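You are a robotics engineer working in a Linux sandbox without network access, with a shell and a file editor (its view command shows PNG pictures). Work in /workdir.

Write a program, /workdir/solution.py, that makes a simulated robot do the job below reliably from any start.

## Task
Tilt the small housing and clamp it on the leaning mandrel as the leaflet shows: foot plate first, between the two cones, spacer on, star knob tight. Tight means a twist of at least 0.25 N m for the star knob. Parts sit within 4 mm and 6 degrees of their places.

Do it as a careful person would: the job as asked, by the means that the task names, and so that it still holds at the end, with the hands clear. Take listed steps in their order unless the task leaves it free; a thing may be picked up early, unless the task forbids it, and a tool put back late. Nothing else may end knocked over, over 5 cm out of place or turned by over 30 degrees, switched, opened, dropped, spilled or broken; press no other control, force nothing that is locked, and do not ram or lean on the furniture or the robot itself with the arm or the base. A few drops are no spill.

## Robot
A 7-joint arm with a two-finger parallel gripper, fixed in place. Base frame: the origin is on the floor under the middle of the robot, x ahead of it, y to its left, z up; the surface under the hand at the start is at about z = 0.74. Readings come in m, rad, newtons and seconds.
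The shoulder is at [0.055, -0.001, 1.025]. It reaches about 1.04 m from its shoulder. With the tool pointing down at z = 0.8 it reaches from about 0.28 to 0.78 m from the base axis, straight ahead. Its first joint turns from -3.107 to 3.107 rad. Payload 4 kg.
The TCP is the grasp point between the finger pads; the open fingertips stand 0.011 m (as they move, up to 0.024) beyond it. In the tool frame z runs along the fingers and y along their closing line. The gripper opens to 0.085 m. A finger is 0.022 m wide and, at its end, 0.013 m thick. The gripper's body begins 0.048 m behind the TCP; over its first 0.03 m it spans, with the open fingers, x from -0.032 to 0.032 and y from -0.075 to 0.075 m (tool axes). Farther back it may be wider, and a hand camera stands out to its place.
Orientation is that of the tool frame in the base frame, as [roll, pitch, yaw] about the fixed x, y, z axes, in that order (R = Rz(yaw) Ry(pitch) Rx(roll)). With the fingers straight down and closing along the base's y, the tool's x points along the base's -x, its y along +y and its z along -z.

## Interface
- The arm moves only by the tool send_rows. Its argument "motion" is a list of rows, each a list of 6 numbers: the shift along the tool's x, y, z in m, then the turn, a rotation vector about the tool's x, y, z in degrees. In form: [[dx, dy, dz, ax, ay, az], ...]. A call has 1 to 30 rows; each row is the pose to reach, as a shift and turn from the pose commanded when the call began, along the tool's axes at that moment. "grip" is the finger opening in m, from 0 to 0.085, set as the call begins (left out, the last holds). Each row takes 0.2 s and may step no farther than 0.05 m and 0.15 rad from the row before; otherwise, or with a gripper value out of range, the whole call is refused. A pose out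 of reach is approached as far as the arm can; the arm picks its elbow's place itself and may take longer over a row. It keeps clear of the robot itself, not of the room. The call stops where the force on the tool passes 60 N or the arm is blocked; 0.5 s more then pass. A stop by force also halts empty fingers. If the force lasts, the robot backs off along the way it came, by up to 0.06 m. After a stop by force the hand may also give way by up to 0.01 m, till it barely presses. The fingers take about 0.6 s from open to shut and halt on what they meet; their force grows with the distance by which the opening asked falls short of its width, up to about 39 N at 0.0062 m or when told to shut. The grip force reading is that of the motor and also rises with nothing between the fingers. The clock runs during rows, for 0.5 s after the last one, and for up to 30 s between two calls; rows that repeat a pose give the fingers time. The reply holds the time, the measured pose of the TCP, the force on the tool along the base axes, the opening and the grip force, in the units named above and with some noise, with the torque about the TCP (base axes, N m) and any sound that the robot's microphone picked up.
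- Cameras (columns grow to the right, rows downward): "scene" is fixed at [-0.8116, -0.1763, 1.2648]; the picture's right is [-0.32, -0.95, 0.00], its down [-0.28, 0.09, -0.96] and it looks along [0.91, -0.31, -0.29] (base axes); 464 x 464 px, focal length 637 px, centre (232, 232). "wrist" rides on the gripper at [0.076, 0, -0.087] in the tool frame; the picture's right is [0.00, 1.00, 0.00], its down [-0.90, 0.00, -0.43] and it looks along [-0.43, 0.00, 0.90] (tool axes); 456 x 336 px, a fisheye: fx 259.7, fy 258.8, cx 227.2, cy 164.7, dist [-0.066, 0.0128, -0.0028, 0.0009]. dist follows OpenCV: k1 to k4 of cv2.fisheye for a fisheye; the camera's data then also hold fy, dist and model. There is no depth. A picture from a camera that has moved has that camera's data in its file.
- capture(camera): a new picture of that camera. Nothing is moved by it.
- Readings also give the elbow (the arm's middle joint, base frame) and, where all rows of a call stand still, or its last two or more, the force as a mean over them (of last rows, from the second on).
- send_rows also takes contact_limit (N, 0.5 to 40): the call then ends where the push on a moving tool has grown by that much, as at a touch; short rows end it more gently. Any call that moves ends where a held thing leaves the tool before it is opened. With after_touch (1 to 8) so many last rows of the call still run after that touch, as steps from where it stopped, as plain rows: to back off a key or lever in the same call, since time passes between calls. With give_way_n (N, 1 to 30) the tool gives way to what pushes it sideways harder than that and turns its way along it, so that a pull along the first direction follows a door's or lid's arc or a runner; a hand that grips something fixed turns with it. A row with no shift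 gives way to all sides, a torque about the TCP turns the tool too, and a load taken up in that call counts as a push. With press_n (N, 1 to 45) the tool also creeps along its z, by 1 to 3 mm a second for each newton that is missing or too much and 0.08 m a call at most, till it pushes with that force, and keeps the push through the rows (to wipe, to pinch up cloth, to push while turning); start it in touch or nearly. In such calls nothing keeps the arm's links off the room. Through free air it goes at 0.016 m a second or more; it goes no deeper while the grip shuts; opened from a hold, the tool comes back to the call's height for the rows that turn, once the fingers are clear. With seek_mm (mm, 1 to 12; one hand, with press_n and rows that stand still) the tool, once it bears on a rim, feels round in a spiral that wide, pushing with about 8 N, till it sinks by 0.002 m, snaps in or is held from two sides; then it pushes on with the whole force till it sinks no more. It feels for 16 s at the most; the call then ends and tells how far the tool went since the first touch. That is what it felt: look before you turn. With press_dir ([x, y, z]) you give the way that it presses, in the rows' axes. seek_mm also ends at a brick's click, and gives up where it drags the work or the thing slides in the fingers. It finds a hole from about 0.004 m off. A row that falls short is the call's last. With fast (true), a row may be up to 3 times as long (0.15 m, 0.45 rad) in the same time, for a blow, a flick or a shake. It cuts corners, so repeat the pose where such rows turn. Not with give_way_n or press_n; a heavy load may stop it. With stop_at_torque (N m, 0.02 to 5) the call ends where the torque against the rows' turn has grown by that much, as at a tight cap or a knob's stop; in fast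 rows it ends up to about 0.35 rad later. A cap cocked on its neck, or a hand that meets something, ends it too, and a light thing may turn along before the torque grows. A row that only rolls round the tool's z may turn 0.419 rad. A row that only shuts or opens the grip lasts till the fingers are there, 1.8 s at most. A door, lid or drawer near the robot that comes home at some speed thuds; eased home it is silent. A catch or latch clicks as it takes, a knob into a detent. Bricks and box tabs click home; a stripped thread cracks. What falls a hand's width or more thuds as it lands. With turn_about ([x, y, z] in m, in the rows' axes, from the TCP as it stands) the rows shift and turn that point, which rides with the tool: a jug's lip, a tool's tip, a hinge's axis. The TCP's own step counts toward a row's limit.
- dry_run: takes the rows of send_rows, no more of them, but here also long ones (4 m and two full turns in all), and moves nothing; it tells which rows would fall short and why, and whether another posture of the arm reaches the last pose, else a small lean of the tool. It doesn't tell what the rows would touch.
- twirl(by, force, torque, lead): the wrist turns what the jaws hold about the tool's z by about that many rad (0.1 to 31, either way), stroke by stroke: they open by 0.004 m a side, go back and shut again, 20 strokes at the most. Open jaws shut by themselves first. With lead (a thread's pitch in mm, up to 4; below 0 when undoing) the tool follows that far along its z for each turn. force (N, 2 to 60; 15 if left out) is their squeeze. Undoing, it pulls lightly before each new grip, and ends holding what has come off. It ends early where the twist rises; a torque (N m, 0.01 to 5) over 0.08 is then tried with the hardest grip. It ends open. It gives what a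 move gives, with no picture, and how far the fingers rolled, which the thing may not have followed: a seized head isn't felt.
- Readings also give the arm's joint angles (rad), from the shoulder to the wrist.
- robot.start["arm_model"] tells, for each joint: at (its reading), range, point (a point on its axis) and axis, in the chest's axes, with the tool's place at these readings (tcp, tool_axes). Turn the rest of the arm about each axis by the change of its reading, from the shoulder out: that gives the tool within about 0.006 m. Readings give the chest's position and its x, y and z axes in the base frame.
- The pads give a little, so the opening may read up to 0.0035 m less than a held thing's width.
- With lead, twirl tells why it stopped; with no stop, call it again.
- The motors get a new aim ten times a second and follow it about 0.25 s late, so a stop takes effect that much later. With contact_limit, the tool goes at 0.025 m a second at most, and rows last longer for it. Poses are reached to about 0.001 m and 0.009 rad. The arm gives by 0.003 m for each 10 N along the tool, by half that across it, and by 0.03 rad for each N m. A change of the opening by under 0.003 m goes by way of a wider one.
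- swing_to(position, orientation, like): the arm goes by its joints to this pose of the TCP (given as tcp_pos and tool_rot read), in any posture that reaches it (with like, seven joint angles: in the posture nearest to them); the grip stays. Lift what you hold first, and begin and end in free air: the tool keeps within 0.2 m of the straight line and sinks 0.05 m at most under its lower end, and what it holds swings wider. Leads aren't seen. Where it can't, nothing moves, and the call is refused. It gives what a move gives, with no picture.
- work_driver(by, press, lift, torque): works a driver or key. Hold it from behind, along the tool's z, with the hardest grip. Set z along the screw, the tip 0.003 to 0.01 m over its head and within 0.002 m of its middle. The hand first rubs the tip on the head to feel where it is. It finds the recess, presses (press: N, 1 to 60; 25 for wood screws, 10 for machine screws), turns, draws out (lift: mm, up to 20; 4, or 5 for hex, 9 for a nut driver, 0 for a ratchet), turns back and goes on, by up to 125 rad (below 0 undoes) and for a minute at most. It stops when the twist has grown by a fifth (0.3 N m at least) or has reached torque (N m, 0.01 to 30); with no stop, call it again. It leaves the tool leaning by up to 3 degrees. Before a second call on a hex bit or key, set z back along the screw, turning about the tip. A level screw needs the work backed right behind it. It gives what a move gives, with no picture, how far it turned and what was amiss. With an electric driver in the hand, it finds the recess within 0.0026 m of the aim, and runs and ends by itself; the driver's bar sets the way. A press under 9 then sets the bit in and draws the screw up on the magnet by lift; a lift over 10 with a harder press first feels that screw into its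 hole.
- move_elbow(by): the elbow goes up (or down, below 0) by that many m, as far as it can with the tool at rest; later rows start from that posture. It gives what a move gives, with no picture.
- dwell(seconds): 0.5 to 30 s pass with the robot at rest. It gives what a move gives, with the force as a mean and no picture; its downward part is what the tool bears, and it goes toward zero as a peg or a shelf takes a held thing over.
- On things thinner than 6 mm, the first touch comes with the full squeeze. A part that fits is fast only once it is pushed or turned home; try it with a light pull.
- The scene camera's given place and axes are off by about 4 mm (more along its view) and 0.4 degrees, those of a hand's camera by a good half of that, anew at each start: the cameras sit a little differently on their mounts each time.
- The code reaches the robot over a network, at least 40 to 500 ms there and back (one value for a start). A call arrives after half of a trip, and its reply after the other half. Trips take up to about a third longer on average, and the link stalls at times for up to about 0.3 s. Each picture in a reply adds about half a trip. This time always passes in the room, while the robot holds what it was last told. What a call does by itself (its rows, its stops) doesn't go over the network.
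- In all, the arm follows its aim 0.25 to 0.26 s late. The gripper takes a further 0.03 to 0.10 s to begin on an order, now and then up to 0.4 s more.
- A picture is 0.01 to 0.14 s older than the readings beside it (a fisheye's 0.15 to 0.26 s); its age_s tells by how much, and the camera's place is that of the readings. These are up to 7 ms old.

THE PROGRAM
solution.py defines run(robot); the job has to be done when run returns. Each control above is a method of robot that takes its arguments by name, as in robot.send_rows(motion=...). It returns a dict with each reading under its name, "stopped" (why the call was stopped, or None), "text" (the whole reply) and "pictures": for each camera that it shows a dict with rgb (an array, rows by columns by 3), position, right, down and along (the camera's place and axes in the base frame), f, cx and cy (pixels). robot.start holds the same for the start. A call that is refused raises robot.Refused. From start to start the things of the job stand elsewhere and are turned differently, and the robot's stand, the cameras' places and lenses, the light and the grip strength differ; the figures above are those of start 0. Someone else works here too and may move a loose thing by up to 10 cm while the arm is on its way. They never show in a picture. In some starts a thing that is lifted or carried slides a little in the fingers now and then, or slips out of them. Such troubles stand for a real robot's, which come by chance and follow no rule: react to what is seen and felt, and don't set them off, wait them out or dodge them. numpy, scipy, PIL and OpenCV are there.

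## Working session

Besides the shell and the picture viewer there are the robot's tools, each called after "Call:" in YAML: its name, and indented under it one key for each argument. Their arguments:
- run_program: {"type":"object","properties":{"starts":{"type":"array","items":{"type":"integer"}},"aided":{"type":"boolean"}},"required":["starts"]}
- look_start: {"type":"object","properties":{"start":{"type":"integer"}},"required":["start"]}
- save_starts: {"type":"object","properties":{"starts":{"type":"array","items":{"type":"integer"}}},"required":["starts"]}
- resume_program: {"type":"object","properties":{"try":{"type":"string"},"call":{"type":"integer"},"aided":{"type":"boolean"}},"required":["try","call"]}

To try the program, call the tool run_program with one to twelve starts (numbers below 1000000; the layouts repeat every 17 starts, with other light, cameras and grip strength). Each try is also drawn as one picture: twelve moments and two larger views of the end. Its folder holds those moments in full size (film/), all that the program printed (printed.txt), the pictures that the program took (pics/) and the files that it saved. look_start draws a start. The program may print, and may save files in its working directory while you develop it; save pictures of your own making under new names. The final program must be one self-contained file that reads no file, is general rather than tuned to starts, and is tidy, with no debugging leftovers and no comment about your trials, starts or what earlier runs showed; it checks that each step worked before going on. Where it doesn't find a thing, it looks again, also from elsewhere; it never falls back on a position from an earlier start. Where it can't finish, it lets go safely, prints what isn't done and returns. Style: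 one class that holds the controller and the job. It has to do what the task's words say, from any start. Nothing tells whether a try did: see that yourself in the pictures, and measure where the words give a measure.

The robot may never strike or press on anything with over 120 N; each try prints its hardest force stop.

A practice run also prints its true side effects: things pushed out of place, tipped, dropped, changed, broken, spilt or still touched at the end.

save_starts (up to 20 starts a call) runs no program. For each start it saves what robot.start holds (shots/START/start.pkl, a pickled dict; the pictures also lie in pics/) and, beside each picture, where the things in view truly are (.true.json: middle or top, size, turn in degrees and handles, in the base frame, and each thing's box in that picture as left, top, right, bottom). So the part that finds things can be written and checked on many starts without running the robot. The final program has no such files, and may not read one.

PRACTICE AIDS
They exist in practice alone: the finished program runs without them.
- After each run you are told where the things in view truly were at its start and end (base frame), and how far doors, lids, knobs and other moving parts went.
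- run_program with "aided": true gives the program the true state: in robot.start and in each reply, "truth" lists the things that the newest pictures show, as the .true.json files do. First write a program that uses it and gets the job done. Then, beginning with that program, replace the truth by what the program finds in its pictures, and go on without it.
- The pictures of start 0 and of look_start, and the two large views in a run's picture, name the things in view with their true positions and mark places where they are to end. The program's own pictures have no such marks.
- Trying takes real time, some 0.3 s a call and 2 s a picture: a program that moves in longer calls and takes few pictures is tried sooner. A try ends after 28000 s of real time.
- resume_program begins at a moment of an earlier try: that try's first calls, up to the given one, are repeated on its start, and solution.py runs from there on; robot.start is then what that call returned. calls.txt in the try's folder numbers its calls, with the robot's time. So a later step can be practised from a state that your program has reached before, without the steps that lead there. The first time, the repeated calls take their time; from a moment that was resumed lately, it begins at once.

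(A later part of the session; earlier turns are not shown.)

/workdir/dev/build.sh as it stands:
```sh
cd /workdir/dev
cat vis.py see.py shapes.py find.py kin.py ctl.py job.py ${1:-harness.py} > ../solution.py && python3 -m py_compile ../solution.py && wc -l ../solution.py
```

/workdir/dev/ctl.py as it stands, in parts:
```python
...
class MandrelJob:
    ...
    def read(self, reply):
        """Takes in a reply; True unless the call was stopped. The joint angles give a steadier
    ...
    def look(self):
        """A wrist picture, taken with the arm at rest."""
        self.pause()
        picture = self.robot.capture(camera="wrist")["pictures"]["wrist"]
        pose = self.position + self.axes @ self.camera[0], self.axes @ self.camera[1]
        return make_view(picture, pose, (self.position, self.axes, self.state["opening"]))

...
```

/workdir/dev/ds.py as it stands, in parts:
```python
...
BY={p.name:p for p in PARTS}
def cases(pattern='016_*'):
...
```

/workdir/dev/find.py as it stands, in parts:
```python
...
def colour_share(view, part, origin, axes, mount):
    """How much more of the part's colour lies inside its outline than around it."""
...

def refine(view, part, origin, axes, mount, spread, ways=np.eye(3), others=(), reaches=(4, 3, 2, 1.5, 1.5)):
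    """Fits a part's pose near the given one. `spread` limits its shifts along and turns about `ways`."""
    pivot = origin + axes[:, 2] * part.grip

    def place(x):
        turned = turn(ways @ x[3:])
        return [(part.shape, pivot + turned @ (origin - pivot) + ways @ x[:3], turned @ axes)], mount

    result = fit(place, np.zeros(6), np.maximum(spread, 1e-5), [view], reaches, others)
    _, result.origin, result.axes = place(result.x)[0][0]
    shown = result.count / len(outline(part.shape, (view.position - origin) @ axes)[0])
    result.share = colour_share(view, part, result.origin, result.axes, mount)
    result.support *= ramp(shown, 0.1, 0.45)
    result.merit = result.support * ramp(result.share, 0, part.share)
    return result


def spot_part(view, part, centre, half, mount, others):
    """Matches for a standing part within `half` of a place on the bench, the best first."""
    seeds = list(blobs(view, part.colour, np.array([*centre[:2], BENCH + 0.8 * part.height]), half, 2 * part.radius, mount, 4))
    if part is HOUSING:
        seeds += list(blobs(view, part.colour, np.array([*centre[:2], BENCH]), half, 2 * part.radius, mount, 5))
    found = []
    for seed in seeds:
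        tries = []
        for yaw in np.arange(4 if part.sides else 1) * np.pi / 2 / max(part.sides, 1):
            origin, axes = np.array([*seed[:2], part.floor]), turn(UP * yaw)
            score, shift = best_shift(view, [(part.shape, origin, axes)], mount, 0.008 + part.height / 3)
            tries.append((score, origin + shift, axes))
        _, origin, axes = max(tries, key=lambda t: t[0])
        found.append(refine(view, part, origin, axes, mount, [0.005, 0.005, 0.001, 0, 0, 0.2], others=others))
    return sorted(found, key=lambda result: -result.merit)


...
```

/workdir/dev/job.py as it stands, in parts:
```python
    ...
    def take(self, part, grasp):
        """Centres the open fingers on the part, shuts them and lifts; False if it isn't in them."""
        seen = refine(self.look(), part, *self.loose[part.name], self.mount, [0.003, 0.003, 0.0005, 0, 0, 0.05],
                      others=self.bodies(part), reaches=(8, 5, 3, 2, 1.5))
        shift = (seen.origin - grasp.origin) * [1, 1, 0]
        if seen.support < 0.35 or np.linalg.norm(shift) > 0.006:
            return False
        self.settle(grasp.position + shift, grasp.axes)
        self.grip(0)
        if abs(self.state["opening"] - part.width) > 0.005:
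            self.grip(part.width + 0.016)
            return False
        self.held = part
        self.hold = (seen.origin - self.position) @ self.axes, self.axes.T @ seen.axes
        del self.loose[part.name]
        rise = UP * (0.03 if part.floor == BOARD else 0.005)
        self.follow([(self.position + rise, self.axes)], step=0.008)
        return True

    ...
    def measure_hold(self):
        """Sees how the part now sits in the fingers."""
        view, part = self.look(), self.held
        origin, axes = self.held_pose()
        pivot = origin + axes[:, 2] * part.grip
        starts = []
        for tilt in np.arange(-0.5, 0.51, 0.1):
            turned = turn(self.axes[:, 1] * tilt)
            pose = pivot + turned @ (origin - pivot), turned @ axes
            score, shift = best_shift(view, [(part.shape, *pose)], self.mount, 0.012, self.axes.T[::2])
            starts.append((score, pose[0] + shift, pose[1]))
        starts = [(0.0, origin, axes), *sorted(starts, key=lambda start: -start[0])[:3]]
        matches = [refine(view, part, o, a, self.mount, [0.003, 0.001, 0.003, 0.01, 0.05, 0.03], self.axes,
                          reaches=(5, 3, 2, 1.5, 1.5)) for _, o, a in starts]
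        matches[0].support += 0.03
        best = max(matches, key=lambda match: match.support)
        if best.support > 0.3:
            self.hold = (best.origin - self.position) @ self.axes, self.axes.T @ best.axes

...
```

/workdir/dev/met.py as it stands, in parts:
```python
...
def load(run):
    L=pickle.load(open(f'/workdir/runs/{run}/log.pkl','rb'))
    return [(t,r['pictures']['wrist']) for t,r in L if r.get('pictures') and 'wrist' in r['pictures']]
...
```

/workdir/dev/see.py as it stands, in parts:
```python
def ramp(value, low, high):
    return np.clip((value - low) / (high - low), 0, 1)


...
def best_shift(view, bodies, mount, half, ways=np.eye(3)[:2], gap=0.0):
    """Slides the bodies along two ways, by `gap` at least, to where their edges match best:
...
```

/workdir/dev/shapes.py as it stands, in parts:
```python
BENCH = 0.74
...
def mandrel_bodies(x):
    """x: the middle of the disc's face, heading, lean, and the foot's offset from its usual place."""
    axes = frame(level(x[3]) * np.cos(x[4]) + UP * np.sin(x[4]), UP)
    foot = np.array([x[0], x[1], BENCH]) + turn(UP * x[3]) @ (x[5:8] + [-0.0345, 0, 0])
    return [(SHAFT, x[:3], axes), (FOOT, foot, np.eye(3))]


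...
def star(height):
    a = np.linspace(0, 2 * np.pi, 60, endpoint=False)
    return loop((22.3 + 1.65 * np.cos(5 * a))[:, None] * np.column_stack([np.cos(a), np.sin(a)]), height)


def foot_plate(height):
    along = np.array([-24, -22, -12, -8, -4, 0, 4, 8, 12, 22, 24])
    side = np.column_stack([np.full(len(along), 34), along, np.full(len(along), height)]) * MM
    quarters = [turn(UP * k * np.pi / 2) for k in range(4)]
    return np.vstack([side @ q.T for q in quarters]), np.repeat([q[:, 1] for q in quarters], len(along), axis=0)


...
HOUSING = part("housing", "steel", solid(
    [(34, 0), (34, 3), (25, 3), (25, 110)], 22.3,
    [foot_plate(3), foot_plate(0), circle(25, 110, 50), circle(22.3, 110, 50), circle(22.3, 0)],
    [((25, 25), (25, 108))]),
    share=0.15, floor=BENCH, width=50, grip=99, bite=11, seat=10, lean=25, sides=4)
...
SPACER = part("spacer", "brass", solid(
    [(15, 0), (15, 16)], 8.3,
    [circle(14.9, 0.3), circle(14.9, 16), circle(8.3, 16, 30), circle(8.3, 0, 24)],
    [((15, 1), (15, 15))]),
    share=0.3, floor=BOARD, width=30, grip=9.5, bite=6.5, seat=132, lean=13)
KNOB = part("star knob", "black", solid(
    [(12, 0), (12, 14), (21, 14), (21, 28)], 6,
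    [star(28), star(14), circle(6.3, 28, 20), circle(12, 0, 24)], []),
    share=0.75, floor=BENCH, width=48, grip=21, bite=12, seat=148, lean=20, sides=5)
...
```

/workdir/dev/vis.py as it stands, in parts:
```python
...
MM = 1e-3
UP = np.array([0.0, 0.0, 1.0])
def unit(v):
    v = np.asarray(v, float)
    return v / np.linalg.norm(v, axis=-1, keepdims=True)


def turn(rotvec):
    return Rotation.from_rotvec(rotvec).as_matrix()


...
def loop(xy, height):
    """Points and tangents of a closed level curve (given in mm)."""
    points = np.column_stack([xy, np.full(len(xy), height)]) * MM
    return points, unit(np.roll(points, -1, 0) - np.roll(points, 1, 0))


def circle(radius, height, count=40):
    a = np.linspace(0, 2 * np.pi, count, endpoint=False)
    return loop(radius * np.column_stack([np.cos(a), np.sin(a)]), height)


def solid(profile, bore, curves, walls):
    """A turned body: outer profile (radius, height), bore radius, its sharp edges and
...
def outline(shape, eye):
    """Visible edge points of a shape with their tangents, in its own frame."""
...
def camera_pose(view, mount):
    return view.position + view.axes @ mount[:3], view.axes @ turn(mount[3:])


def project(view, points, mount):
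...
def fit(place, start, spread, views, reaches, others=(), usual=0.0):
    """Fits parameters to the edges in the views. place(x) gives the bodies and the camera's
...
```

View /workdir/dev/a.png

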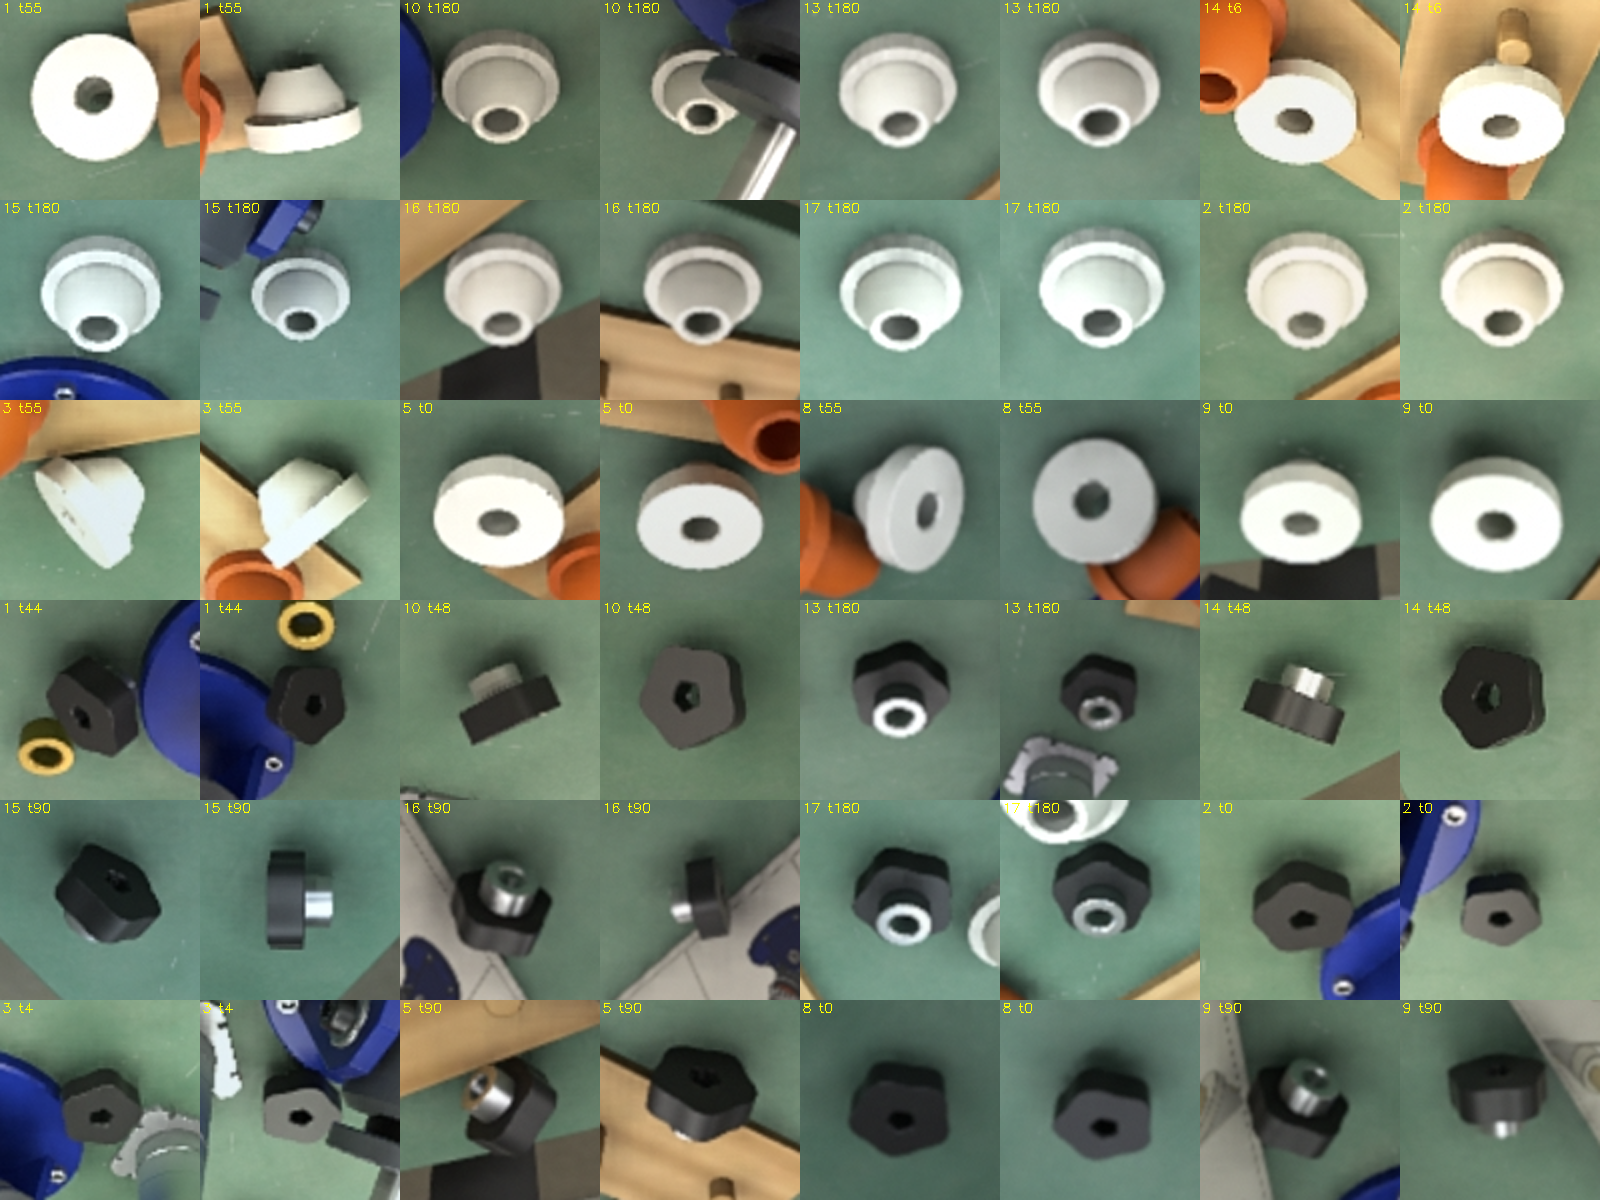

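View /workdir/dev/b.png

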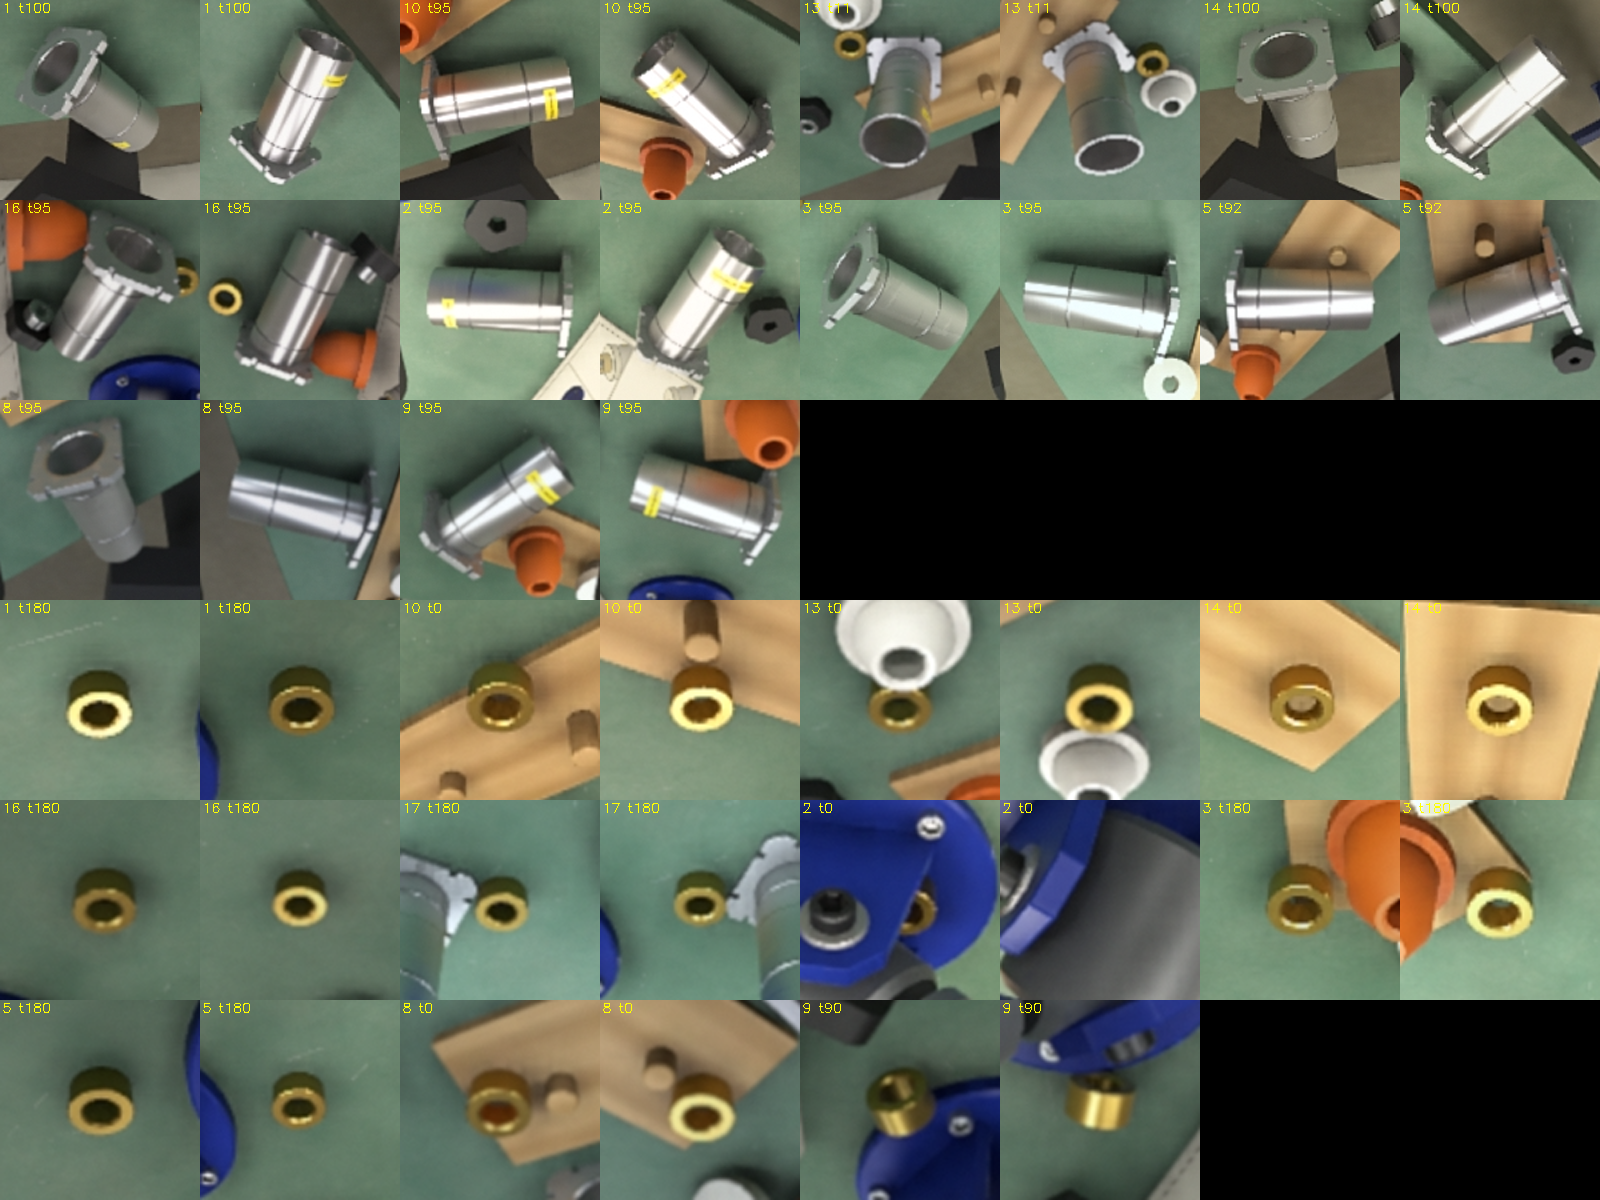

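```bash
cd /workdir/dev; python3 - <<'EOF'
s=open('find.py').read()
a=s.index('def refine('); b=s.index('def spot_part(')
s=s[:a]+'''def refine(views, part, origin, axes, mount, spread, ways=np.eye(3), others=(), reaches=(4, 3, 2, 1.5, 1.5)):
    """Fits a part's pose near the given one. `spread` limits its shifts along and turns about `ways`."""
    pivot = origin + axes[:, 2] * part.grip

    def place(x):
        turned = turn(ways @ x[3:])
        return [(part.shape, pivot + turned @ (origin - pivot) + ways @ x[:3], turned @ axes)], mount

    result = fit(place, np.zeros(6), np.maximum(spread, 1e-5), views, reaches, others)
    _, result.origin, result.axes = place(result.x)[0][0]
    shown = result.count / sum(len(outline(part.shape, (view.position - origin) @ axes)[0]) for view in views)
    result.share = np.mean([colour_share(view, part, result.origin, result.axes, mount) for view in views])
    result.support *= ramp(shown, 0.1, 0.45)
    result.merit = result.support * ramp(result.share, 0, part.share)
    return result


def attitudes(part):
    """Ways that a part may lie, about twenty degrees apart."""
    rolls = np.arange(2 if part.sides else 1) * np.pi / max(part.sides, 1)
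    for tilt in np.radians([0, 25, 50, 72, 95, 115, 145, 180][:5 if part is SPACER else 8]):
        for azimuth in np.linspace(0, 2 * np.pi, 1 + int(17 * np.sin(tilt)), endpoint=False):
            for roll in rolls if 0 < tilt < 3 or not part.sides else np.arange(4) * np.pi / 2 / part.sides:
                yield turn(UP * azimuth) @ turn([0, tilt, 0]) @ turn(UP * roll)


def find_pose(views, part, centre, half, mount, others, tries=10):
    """The best match for a part that lies in any way near a place on the bench."""
    starts = []
    for axes in attitudes(part):
        middle = np.array([*centre[:2], BENCH + 0.003 + (axes[:, 2] * part.height / 2)[2] + underside(part, axes)])
        score, normal, target = 0.0, 1e-2 * np.eye(3), 1e-2 * middle
        for view in views:
            match, shift = best_shift(view, [(part.shape, middle - axes[:, 2] * part.height / 2, axes)], mount, half)
            ray = unit(middle + shift - camera_pose(view, mount)[0])
            across = np.eye(3) - np.outer(ray, ray)
            score, normal, target = score + match, normal + across, target + across @ (middle + shift)
        starts.append((score, np.linalg.solve(normal, target) - axes[:, 2] * part.height / 2, axes))
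    matches = [refine(views, part, origin, axes, mount, [0.005] * 3 + [0.2] * 3, others=others, reaches=(5, 4, 3, 2, 1.5, 1.5))
               for _, origin, axes in sorted(starts, key=lambda start: -start[0])[:tries]]
    return sorted(matches, key=lambda match: -match.merit)


'''+s[b:]
s=s.replace("refine(view, part","refine([view], part")
open('find.py','w').write(s)
s=open('job.py').read()
s=s.replace("refine(view, part","refine([view], part").replace("refine(self.look(), part","refine([self.look()], part")
open('job.py','w').write(s)
s=open('shapes.py').read()
s+='''

def underside(part, axes):
    """How far the part's lowest point lies under the middle of its lower face."""
    return np.max(part.shape.radii * np.hypot(axes[2, 0], axes[2, 1]) - part.shape.heights * axes[2, 2])
'''
open('shapes.py','w').write(s)
EOF
cat > t10.py <<'EOF'
from ds import *
import time,sys
C=cases(); rng=np.random.default_rng(0); ims=[]; res=[]
for c in C:
    if len(sys.argv)>1 and c['name'][:3] not in sys.argv[1]: continue
    part=BY[c['name']]; T=c['truth']; m=c['job']['mandrel']; t0=time.time()
    M=find_pose(c['near'][:2],part,np.array(T['centre'])+rng.normal(0,0.007,3),0.03,m[8:],mandrel_bodies(m))
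    b=M[0]; err=(b.origin+b.axes[:,2]*part.height/2-T['centre'])*1e3; tilt=np.degrees(np.arccos(b.axes[2,2]))
    rival=[q for q in M if abs(q.axes[:,2]@b.axes[:,2] if part is SPACER else min(q.axes[:,2]@b.axes[:,2],1)*(q.axes[:,2]@b.axes[:,2]>0))<0.97]
    print(c['run'][9:],c['name'][:6],'true',T['tilt'],'got %.0f'%tilt,err.round(1),'sup %.2f sh %.2f merit %.2f'%(b.support,b.share,b.merit),'rival %.2f'%(rival[0].merit if rival else 0),'low %.1f'%((b.origin[2]-underside(part,b.axes)-BENCH)*1e3),'%.1fs'%(time.time()-t0))
    res.append((c['run'],c['name'],b.origin,b.axes,b.merit))
pickle.dump(res,open('t10.pkl','wb'))
EOF
python3 t10.py | sort -k2,2 -s
```

```text
1 housin true 100 got 98 [ 1.2 -1.1  2.4] sup 0.54 sh 0.67 merit 0.54 rival 0.33 low 3.9 2.2s
10 housin true 95 got 95 [ 1.   0.1 -2.7] sup 0.67 sh 0.69 merit 0.67 rival 0.34 low -2.6 2.3s
13 housin true 11 got 3 [ 5.2  6.9 -2.3] sup 0.39 sh 0.22 merit 0.39 rival 0.32 low 3.3 2.0s
14 housin true 100 got 100 [-0.8  0.3 -0.4] sup 0.65 sh 0.69 merit 0.65 rival 0.28 low -9.7 2.2s
16 housin true 95 got 96 [-0.3 -0.5 -0.3] sup 0.63 sh 0.77 merit 0.63 rival 0.31 low -1.0 1.8s
2 housin true 95 got 94 [-1.  -0.7 -1. ] sup 0.62 sh 0.38 merit 0.62 rival 0.35 low -0.8 2.4s
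3 housin true 95 got 87 [-1.6 -0.9 -0.2] sup 0.44 sh 0.63 merit 0.44 rival 0.35 low -6.6 2.4s
5 housin true 92 got 93 [ 0.4  0.9 -0.4] sup 0.65 sh 0.58 merit 0.65 rival 0.41 low 4.3 2.2s
8 housin true 95 got 92 [ 7.9 -9.6 11.8] sup 0.32 sh 0.56 merit 0.32 rival 0.30 low 9.6 2.4s
9 housin true 95 got 95 [-0.3 -0.5 -1.3] sup 0.57 sh 0.63 merit 0.57 rival 0.30 low -1.2 2.3s
1 orange true 0 got 1 [ 1.2 -0.8  1. ] sup 0.79 sh 0.98 merit 0.79 rival 0.42 low 0.4 1.2s
10 orange true 103 got 103 [ 0.4  0.2 -1.6] sup 0.83 sh 0.98 merit 0.83 rival 0.36 low -2.0 1.4s
13 orange true 103 got 104 [-0.2 -0.2  0.8] sup 0.63 sh 0.97 merit 0.63 rival 0.43 low 0.8 1.2s
14 orange true 0 got 0 [-0.4  0.1 -0.1] sup 0.92 sh 0.95 merit 0.92 rival 0.36 low -0.1 1.3s
15 orange true 0 got 1 [ 0.7 -0.1  1.9] sup 0.83 sh 0.98 merit 0.83 rival 0.39 low 1.4 1.3s
16 orange true 101 got 102 [-0.3 -0.4  0.6] sup 0.76 sh 0.97 merit 0.76 rival 0.43 low -0.3 0.8s
17 orange true 103 got 104 [-2.2 -0.8  0.3] sup 0.87 sh 0.98 merit 0.87 rival 0.34 low 0.3 1.1s
2 orange true 0 got 0 [-1.1 -1.5  0.1] sup 0.63 sh 0.95 merit 0.63 rival 0.36 low 8.9 1.1s
3 orange true 0 got 0 [0.3 0.3 0.5] sup 0.88 sh 0.94 merit 0.88 rival 0.41 low 9.4 1.3s
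5 orange true 102 got 103 [-0.2  0.8  0.6] sup 0.79 sh 0.98 merit 0.79 rival 0.42 low 0.1 1.4s
8 orange true 86 got 76 [1.4 0.7 2.8] sup 0.41 sh 0.98 merit 0.41 rival 0.39 low -1.1 1.4s
9 orange true 103 got 102 [ 0.8 -0.5 -0.5] sup 0.71 sh 0.98 merit 0.71 rival 0.37 low -1.3 1.2s
1 spacer true 180 got 0 [ 1.3 -0.3  0.4] sup 0.89 sh 0.86 merit 0.89 rival 0.61 low 0.3 0.9s
10 spacer true 0 got 1 [ 0.4  0.3 -3. ] sup 0.91 sh 0.84 merit 0.91 rival 0.58 low 5.7 0.8s
13 spacer true 0 got 2 [ 0.5 -0.7 -1.5] sup 0.68 sh 0.69 merit 0.68 rival 0.63 low -2.0 1.0s
14 spacer true 0 got 2 [ 0.1  0.4 -0.7] sup 0.84 sh 0.81 merit 0.84 rival 0.67 low 7.9 0.9s
16 spacer true 180 got 1 [-1.3 -1.4 -0.8] sup 0.96 sh 0.85 merit 0.96 rival 0.58 low -1.1 0.8s
17 spacer true 180 got 1 [-2.  -1.  -0.3] sup 0.93 sh 0.82 merit 0.93 rival 0.66 low -0.5 0.5s
2 spacer true 0 got 72 [-19.7   6.8  18.9] sup 0.00 sh -0.01 merit 0.00 rival 0.00 low 24.1 0.6s
3 spacer true 180 got 2 [0.6 0.5 0.1] sup 0.84 sh 0.90 merit 0.84 rival 0.64 low 8.6 1.1s
5 spacer true 180 got 0 [ 0.3  0.3 -0.9] sup 0.92 sh 0.74 merit 0.92 rival 0.61 low -1.0 0.9s
8 spacer true 0 got 0 [0.9 1.3 2. ] sup 0.77 sh 0.95 merit 0.77 rival 0.54 low 10.9 1.0s
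9 spacer true 90 got 88 [-0.9  0.7 -0.6] sup 0.61 sh 0.91 merit 0.61 rival 0.47 low -0.8 0.8s
1 star k true 44 got 44 [ 0.   0.1 -0.8] sup 0.73 sh 0.95 merit 0.73 rival 0.68 low -1.3 1.9s
10 star k true 48 got 49 [ 0.9 -0.6 -2.3] sup 0.79 sh 0.87 merit 0.79 rival 0.55 low -2.5 2.0s
13 star k true 180 got 179 [ 0.3 -0.7 -1.3] sup 0.73 sh 0.65 merit 0.63 rival 0.62 low -1.6 1.9s
14 star k true 48 got 49 [-0.9  1.3 -0.6] sup 0.74 sh 0.81 merit 0.74 rival 0.51 low -0.9 2.2s
15 star k true 90 got 91 [ 0.6 -0.8  1. ] sup 0.66 sh 0.61 merit 0.54 rival 0.39 low 2.8 2.2s
16 star k true 90 got 93 [ 1.4 13.1  0. ] sup 0.61 sh 0.70 merit 0.56 rival 0.53 low 1.2 1.9s
17 star k true 180 got 1 [ -2.3  -1.1 -12.1] sup 0.74 sh 0.72 merit 0.71 rival 0.59 low -12.3 2.0s
2 star k true 0 got 2 [ 0.6 -0.8 -0.8] sup 0.85 sh 0.83 merit 0.85 rival 0.69 low -1.1 1.7s
3 star k true 4 got 3 [-0.3  0.2 -0.7] sup 0.84 sh 0.64 merit 0.71 rival 0.53 low -0.3 1.5s
5 star k true 90 got 91 [ 1.   0.2 -0.2] sup 0.60 sh 0.68 merit 0.54 rival 0.42 low 1.6 2.2s
8 star k true 0 got 2 [1.6 1.3 1.7] sup 0.68 sh 0.89 merit 0.68 rival 0.53 low 1.3 2.2s
9 star k true 90 got 91 [-0.8 -0.4 -1.7] sup 0.59 sh 0.68 merit 0.54 rival 0.51 low 0.1 2.1s
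1 white  true 55 got 52 [1.3 0.4 1. ] sup 0.91 sh 0.84 merit 0.91 rival 0.54 low 0.3 1.1s
10 white  true 180 got 179 [-0.1  0.3 -2.7] sup 0.80 sh 0.58 merit 0.62 rival 0.31 low -3.1 1.1s
13 white  true 180 got 179 [ 0.3  0.3 -1.5] sup 0.61 sh 0.81 merit 0.61 rival 0.40 low -1.8 1.2s
14 white  true 6 got 5 [-1.6  0.3 -1.5] sup 0.89 sh 0.88 merit 0.89 rival 0.46 low 7.4 1.1s
15 white  true 180 got 180 [-0.7  0.9  2.5] sup 0.78 sh 0.77 merit 0.78 rival 0.43 low 2.4 1.0s
16 white  true 180 got 179 [-1.1 -0.7 -0.6] sup 0.79 sh 0.77 merit 0.79 rival 0.39 low -1.2 0.9s
17 white  true 180 got 179 [-1.7 -0.   0.6] sup 0.77 sh 0.77 merit 0.77 rival 0.42 low 0.2 0.9s
2 white  true 180 got 179 [-0.3 -2.1  0.3] sup 0.56 sh 0.80 merit 0.56 rival 0.44 low -0.0 1.1s
3 white  true 55 got 56 [0.4 0.5 0.6] sup 0.78 sh 0.93 merit 0.78 rival 0.45 low 0.3 1.2s
5 white  true 0 got 0 [ 0.8  1.2 -0.1] sup 0.88 sh 0.84 merit 0.88 rival 0.53 low -0.1 1.3s
8 white  true 55 got 54 [-0.6  0.9  1. ] sup 0.87 sh 0.89 merit 0.87 rival 0.53 low 0.5 1.2s
9 white  true 0 got 1 [ 0.1 -1.4 -1. ] sup 0.97 sh 0.89 merit 0.97 rival 0.55 low -1.3 1.1s
```

```bash
cd /workdir/dev; cat > t11.py <<'EOF'
from ds import *
import sys
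C=cases(); R={(r[0],r[1]):r for r in pickle.load(open('t10.pkl','rb'))}
def over(v,bodies,mount,centre,Rr,Z=400):
    p=project(v,centre,mount).round().astype(int); k=Z/(2*Rr)
    im=cv2.resize(cv2.copyMakeBorder(v.rgb,Rr,Rr,Rr,Rr,0)[p[1]:p[1]+2*Rr,p[0]:p[0]+2*Rr],(Z,Z),interpolation=cv2.INTER_CUBIC).copy()
    eye=camera_pose(v,mount)[0]
    for sh,o,a in bodies:
        l,_=outline(sh,(eye-o)@a)
        for q in (project(v,o+l@a.T,mount)-p+Rr+0.5)*k: cv2.circle(im,(int(q[0]),int(q[1])),1,(255,0,255),-1)
    return im
if __name__=='__main__':
  ims=[]
  for run,nm,k in [('14','star knob',0),('15','star knob',1),('17','star knob',0),('10','star knob',0),('10','housing',0),('2','housing',0),('14','housing',0),('5','housing',0),('1','white cone',1),('3','white cone',1),('10','orange cone',0),('17','orange cone',1)]:
    c=[c for c in C if c['run']=='016_start'+run and c['name']==nm][0]; r=R[c['run'],nm]; part=BY[nm]
    ims.append(over(c['near'][k],[(part.shape,r[2],r[3])],c['job']['mandrel'][8:],np.array(c['truth']['centre']),65 if nm=='housing' else 40))
  cv2.imwrite('a.png',np.vstack([np.hstack(ims[i:i+4]) for i in range(0,12,4)])[...,::-1])
EOF
python3 t11.py
```

```text
(no output)
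```

View /workdir/dev/a.png

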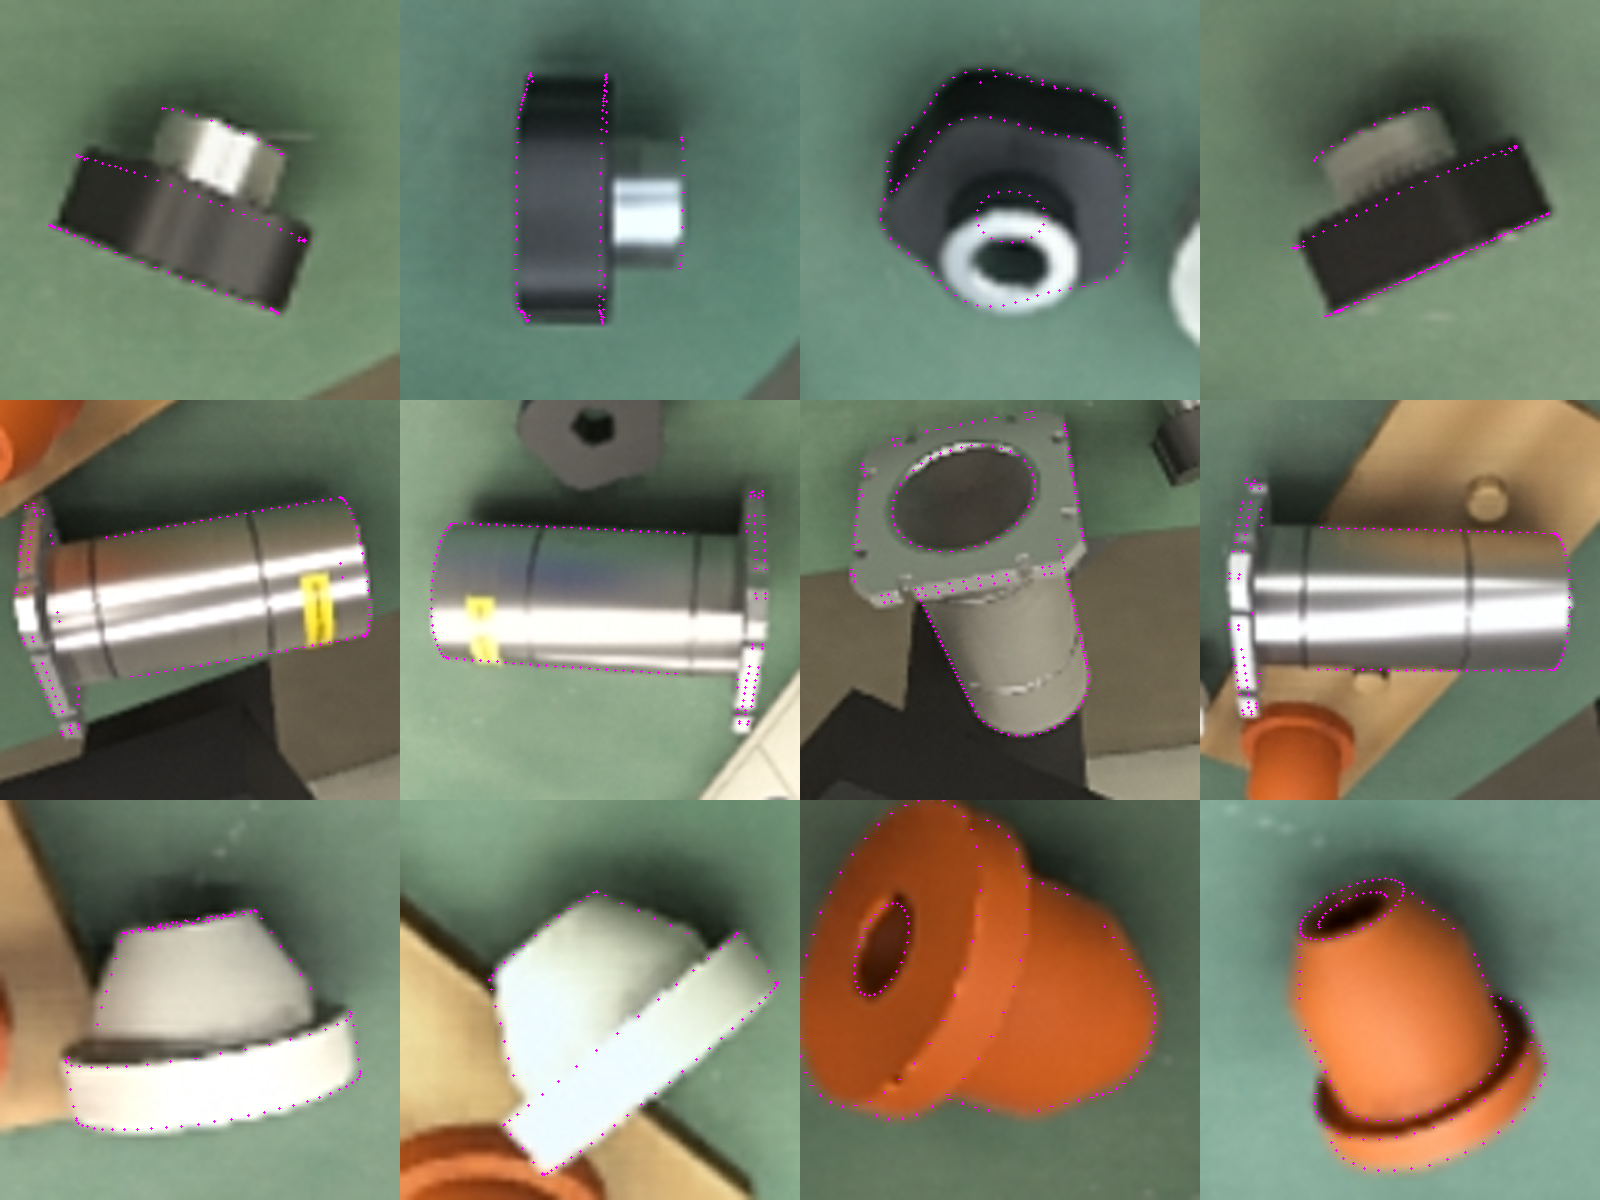

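```bash
cd /workdir/dev; cat > t12.py <<'EOF'
from ds import *
import copy
C=cases(); R={(r[0],r[1]):r for r in pickle.load(open('t10.pkl','rb'))}
bad={('016_start13','housing'),('016_start3','housing'),('016_start8','housing'),('016_start16','star knob'),('016_start17','star knob'),('016_start8','orange cone')}
def score(nm,shape):
    part=copy.copy(BY[nm]); part.shape=shape; out=[]
    for c in C:
        if c['name']!=nm or (c['run'],nm) in bad: continue
        r=R[c['run'],nm]; m=c['job']['mandrel']
        for v in c['near']:
            out.append(refine([v],part,r[2],r[3],m[8:],[0.003]*3+[0.05]*3,others=mandrel_bodies(m),reaches=(3,2,1.5,1.5)).support)
    return np.mean(out)
def hous(t,w=34,rb=22.3):
    def plate(h):
        along = np.array([-24, -22, -12, -8, -4, 0, 4, 8, 12, 22, 24])
        side = np.column_stack([np.full(len(along), w), along, np.full(len(along), h)]) * MM
        quarters = [turn(UP * k * np.pi / 2) for k in range(4)]
        return np.vstack([side @ q.T for q in quarters]), np.repeat([q[:, 1] for q in quarters], len(along), axis=0)
    return solid([(w, 0), (w, t), (25, t), (25, 110)], rb,[plate(t), plate(0), circle(25, 110, 50), circle(rb, 110, 50), circle(rb, 0)],[((25, 12), (25, 108))])
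for t in (3,4,5,6,7): print('plate',t,round(score('housing',hous(t)),3))
for w in (33.5,34.5): print('w',w,round(score('housing',hous(6,w)),3))
for rb in (21.5,22,22.7): print('rb',rb,round(score('housing',hous(6,34,rb)),3))
def knob(h,r=12,b=6,a=22.3,e=1.65):
    def st(z):
        t=np.linspace(0, 2 * np.pi, 60, endpoint=False); return loop((a + e * np.cos(5 * t))[:, None] * np.column_stack([np.cos(t), np.sin(t)]), z)
    return solid([(r, 0), (r, h), (21, h), (21, 28)], 6,[st(28), st(h), circle(6.3, 28, 20), circle(r, 0, 36),circle(b,0,20)], [((r,1),(r,h-1))])
for h in (12,13,14): print('star',h,round(score('star knob',knob(h)),3))
for r in (11.5,12.5): print('hub',r,round(score('star knob',knob(13,r)),3))
for b in (5.5,6.5,7): print('bore',b,round(score('star knob',knob(13,12,b)),3))
for a,e in ((22.3,2),(22.6,1.65),(22.6,2),(22,2)): print('ae',a,e,round(score('star knob',knob(13,12,6,a,e)),3))
def white(f,s=18,r0=13,r1=21.5):
    return solid([(r0, 0), (r1, s), (r1, f), (28, f), (28, 34)], 8.3,[circle(r0, 0, 30), circle(28, f), circle(28, 34, 60), circle(8.2, 33.6, 30), circle(8.2, 0, 24)],[((r0, 0), (r1, s)), ((28, f+1), (28, 33))])
for f in (22,23,24,25): print('flange',f,round(score('white cone',white(f)),3))
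for s,r0 in ((20,13),(20,12.5),(18,12.5)): print('taper',s,r0,round(score('white cone',white(24,s,r0)),3))
EOF
python3 t12.py
```

```text
plate 3 0.642
plate 4 0.653
plate 5 0.693
plate 6 0.72
plate 7 0.701
w 33.5 0.723
w 34.5 0.703
rb 21.5 0.715
rb 22 0.721
rb 22.7 0.718
star 12 0.795
star 13 0.778
star 14 0.728
hub 11.5 0.776
hub 12.5 0.768
bore 5.5 0.776
bore 6.5 0.78
bore 7 0.778
ae 22.3 2 0.77
ae 22.6 1.65 0.767
ae 22.6 2 0.758
ae 22 2 0.766
flange 22 0.86
flange 23 0.838
flange 24 0.786
flange 25 0.734
taper 20 13 0.787
taper 20 12.5 0.781
taper 18 12.5 0.785
```

```bash
cd /workdir/dev; python3 - <<'EOF'
s=open('shapes.py').read()
s=s.replace('''    [(34, 0), (34, 3), (25, 3), (25, 110)], 22.3,
    [foot_plate(3), foot_plate(0),''','''    [(34, 0), (34, 6), (25, 6), (25, 110)], 22.3,
    [foot_plate(6), foot_plate(0),''').replace("[((25, 25), (25, 108))]","[((25, 12), (25, 108))]").replace("np.full(len(along), 34)","np.full(len(along), 33.8)")
s=s.replace('''    [(12, 0), (12, 14), (21, 14), (21, 28)], 6,
    [star(28), star(14), circle(6.3, 28, 20), circle(12, 0, 24)], []),''','''    [(12, 0), (12, 12), (21, 12), (21, 28)], 6,
    [star(28), star(12), circle(6.3, 28, 20), circle(12, 0, 36), circle(6.3, 0, 20)],
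    [((12, 1), (12, 11))]),''')
open('shapes.py','w').write(s)
s=open('find.py').read()
a=s.index("    matches = [refine(views, part, origin, axes, mount, [0.005] * 3"); b=s.index('def spot_part(')
s=s[:a]+'''    starts = [start[1:] for start in sorted(starts, key=lambda start: -start[0])[:12]]
    matches = []
    for _ in range(3):
        for origin, axes in starts:
            match = refine(views, part, origin, axes, mount, [0.005] * 3 + [0.2] * 3, others=others, reaches=(6, 4, 3, 2, 1.5, 1.5))
            match.merit *= 1 - 0.3 * ramp(BENCH - match.origin[2] + underside(part, match.axes), 0.004, 0.012)
            matches.append(match)
        best = max(matches, key=lambda match: match.merit)
        middle = best.origin + best.axes[:, 2] * part.height / 2
        nudged = best.axes @ turn(np.vstack([np.eye(3), -np.eye(3)]) * [0.17, 0.17, 0.3])
        starts = [(middle - axes[:, 2] * part.height / 2, axes) for axes in nudged]
    return sorted(matches, key=lambda match: -match.merit)


'''+s[b:]
s=s.replace("mount, others, tries=10)","mount, others)")
open('find.py','w').write(s)
EOF
python3 t10.py | sort -k2,2 -s | grep -v -e spacer
```

```text
1 housin true 100 got 99 [ 1.  -0.5  1.8] sup 0.66 sh 0.68 merit 0.66 rival 0.32 low 2.1 1.9s
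10 housin true 95 got 95 [ 1.   0.1 -2.8] sup 0.77 sh 0.68 merit 0.77 rival 0.38 low -2.6 1.9s
13 housin true 11 got 13 [ 0.3  0.2 -1.4] sup 0.53 sh 0.32 merit 0.53 rival 0.35 low -0.6 1.9s
14 housin true 100 got 100 [-0.7  0.5 -0.6] sup 0.76 sh 0.68 merit 0.60 rival 0.37 low -9.6 1.8s
16 housin true 95 got 95 [-0.3 -0.9 -1.3] sup 0.70 sh 0.77 merit 0.70 rival 0.30 low -1.1 2.0s
2 housin true 95 got 95 [-1.  -0.5 -0.8] sup 0.74 sh 0.42 merit 0.74 rival 0.36 low -0.8 2.2s
3 housin true 95 got 85 [-1.1 -0.8 -0.2] sup 0.56 sh 0.66 merit 0.46 rival 0.42 low -8.4 1.8s
5 housin true 92 got 92 [ 0.4  0.7 -0.5] sup 0.78 sh 0.57 merit 0.78 rival 0.43 low 3.6 1.8s
8 housin true 95 got 97 [-2.1 10.5 -1.7] sup 0.31 sh 0.49 merit 0.31 rival 0.27 low -3.6 2.1s
9 housin true 95 got 95 [-0.3 -0.8 -1.7] sup 0.66 sh 0.63 merit 0.66 rival 0.31 low -1.4 2.0s
1 orange true 0 got 0 [ 0.8 -0.8  1.4] sup 0.90 sh 0.98 merit 0.90 rival 0.42 low 1.2 1.2s
10 orange true 103 got 103 [ 0.4  0.3 -1.7] sup 0.84 sh 0.98 merit 0.84 rival 0.29 low -2.2 1.1s
13 orange true 103 got 104 [-0.2 -0.3  0.9] sup 0.63 sh 0.97 merit 0.63 rival 0.42 low 0.9 1.1s
14 orange true 0 got 0 [-0.4  0.1 -0.1] sup 0.92 sh 0.96 merit 0.92 rival 0.38 low -0.1 1.2s
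15 orange true 0 got 1 [ 0.7 -0.1  1.8] sup 0.85 sh 0.98 merit 0.85 rival 0.40 low 1.3 1.2s
16 orange true 101 got 101 [-0.3 -0.5  0.7] sup 0.76 sh 0.97 merit 0.76 rival 0.34 low -0.3 1.2s
17 orange true 103 got 104 [-2.3 -0.8  0.3] sup 0.88 sh 0.98 merit 0.88 rival 0.36 low 0.3 1.4s
2 orange true 0 got 2 [-0.9 -1.   0.1] sup 0.67 sh 0.95 merit 0.67 rival 0.38 low 8.0 1.2s
3 orange true 0 got 0 [0.3 0.3 0.5] sup 0.89 sh 0.93 merit 0.89 rival 0.39 low 9.4 1.1s
5 orange true 102 got 103 [-0.3  0.8  0.6] sup 0.81 sh 0.98 merit 0.81 rival 0.42 low 0.1 1.2s
8 orange true 86 got 86 [1.1 0.2 1.4] sup 0.69 sh 0.98 merit 0.69 rival 0.40 low 1.6 1.2s
9 orange true 103 got 102 [ 0.6 -0.6 -0.7] sup 0.73 sh 0.98 merit 0.73 rival 0.31 low -1.5 1.3s
1 star k true 44 got 45 [ 0.2 -0.1 -1. ] sup 0.71 sh 0.95 merit 0.71 rival 0.43 low -1.4 1.7s
10 star k true 48 got 49 [ 1.  -0.5 -2.4] sup 0.90 sh 0.87 merit 0.90 rival 0.34 low -2.6 1.5s
13 star k true 180 got 178 [ 1.  -0.6 -2.9] sup 0.76 sh 0.65 merit 0.66 rival 0.42 low -3.7 1.5s
14 star k true 48 got 48 [-1.4  1.1 -0.8] sup 0.87 sh 0.82 merit 0.87 rival 0.41 low -1.1 1.6s
15 star k true 90 got 90 [ 0.7 -0.3  0.4] sup 0.86 sh 0.60 merit 0.69 rival 0.43 low 2.4 1.7s
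16 star k true 90 got 91 [-1.1 -0.2 -0.9] sup 0.65 sh 0.64 merit 0.56 rival 0.41 low 1.0 1.5s
17 star k true 180 got 179 [-2.4 -1.2  0.1] sup 0.87 sh 0.59 merit 0.69 rival 0.48 low -0.2 2.2s
2 star k true 0 got 1 [ 0.5 -0.9 -0.5] sup 0.89 sh 0.83 merit 0.89 rival 0.58 low -0.8 1.4s
3 star k true 4 got 4 [-0.5  0.4 -0.1] sup 0.84 sh 0.65 merit 0.72 rival 0.46 low 0.0 1.2s
5 star k true 90 got 91 [ 0.6  0.  -0.2] sup 0.71 sh 0.69 merit 0.65 rival 0.36 low 1.6 1.6s
8 star k true 0 got 3 [2.1 0.8 1.4] sup 0.60 sh 0.88 merit 0.60 rival 0.41 low 0.9 1.8s
9 star k true 90 got 91 [-0.7 -0.2 -1.7] sup 0.66 sh 0.69 merit 0.60 rival 0.50 low 0.2 1.9s
1 white  true 55 got 52 [1.3 0.3 1.1] sup 0.92 sh 0.84 merit 0.92 rival 0.55 low 0.3 1.3s
10 white  true 180 got 179 [-0.1  0.3 -2.8] sup 0.82 sh 0.58 merit 0.63 rival 0.29 low -3.2 1.2s
13 white  true 180 got 179 [ 0.3  0.3 -1.5] sup 0.62 sh 0.80 merit 0.62 rival 0.29 low -1.8 1.2s
14 white  true 6 got 5 [-1.6  0.3 -1.4] sup 0.90 sh 0.88 merit 0.90 rival 0.46 low 7.4 1.0s
15 white  true 180 got 179 [-0.6  0.9  2.2] sup 0.82 sh 0.77 merit 0.82 rival 0.38 low 1.9 1.0s
16 white  true 180 got 179 [-1.1 -0.8 -0.6] sup 0.79 sh 0.77 merit 0.79 rival 0.35 low -1.3 1.0s
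17 white  true 180 got 179 [-1.7 -0.   0.6] sup 0.76 sh 0.77 merit 0.76 rival 0.36 low 0.2 1.5s
2 white  true 180 got 178 [-0.7 -1.9  0. ] sup 0.62 sh 0.79 merit 0.62 rival 0.36 low -1.1 1.1s
3 white  true 55 got 56 [0.4 0.5 0.6] sup 0.78 sh 0.93 merit 0.78 rival 0.45 low 0.3 1.1s
5 white  true 0 got 0 [ 0.7  1.1 -0. ] sup 0.88 sh 0.84 merit 0.88 rival 0.53 low -0.1 1.1s
8 white  true 55 got 54 [-0.6  0.9  1. ] sup 0.88 sh 0.89 merit 0.88 rival 0.44 low 0.5 1.2s
9 white  true 0 got 1 [ 0.  -1.3 -1. ] sup 0.97 sh 0.89 merit 0.97 rival 0.55 low -1.2 1.1s
```

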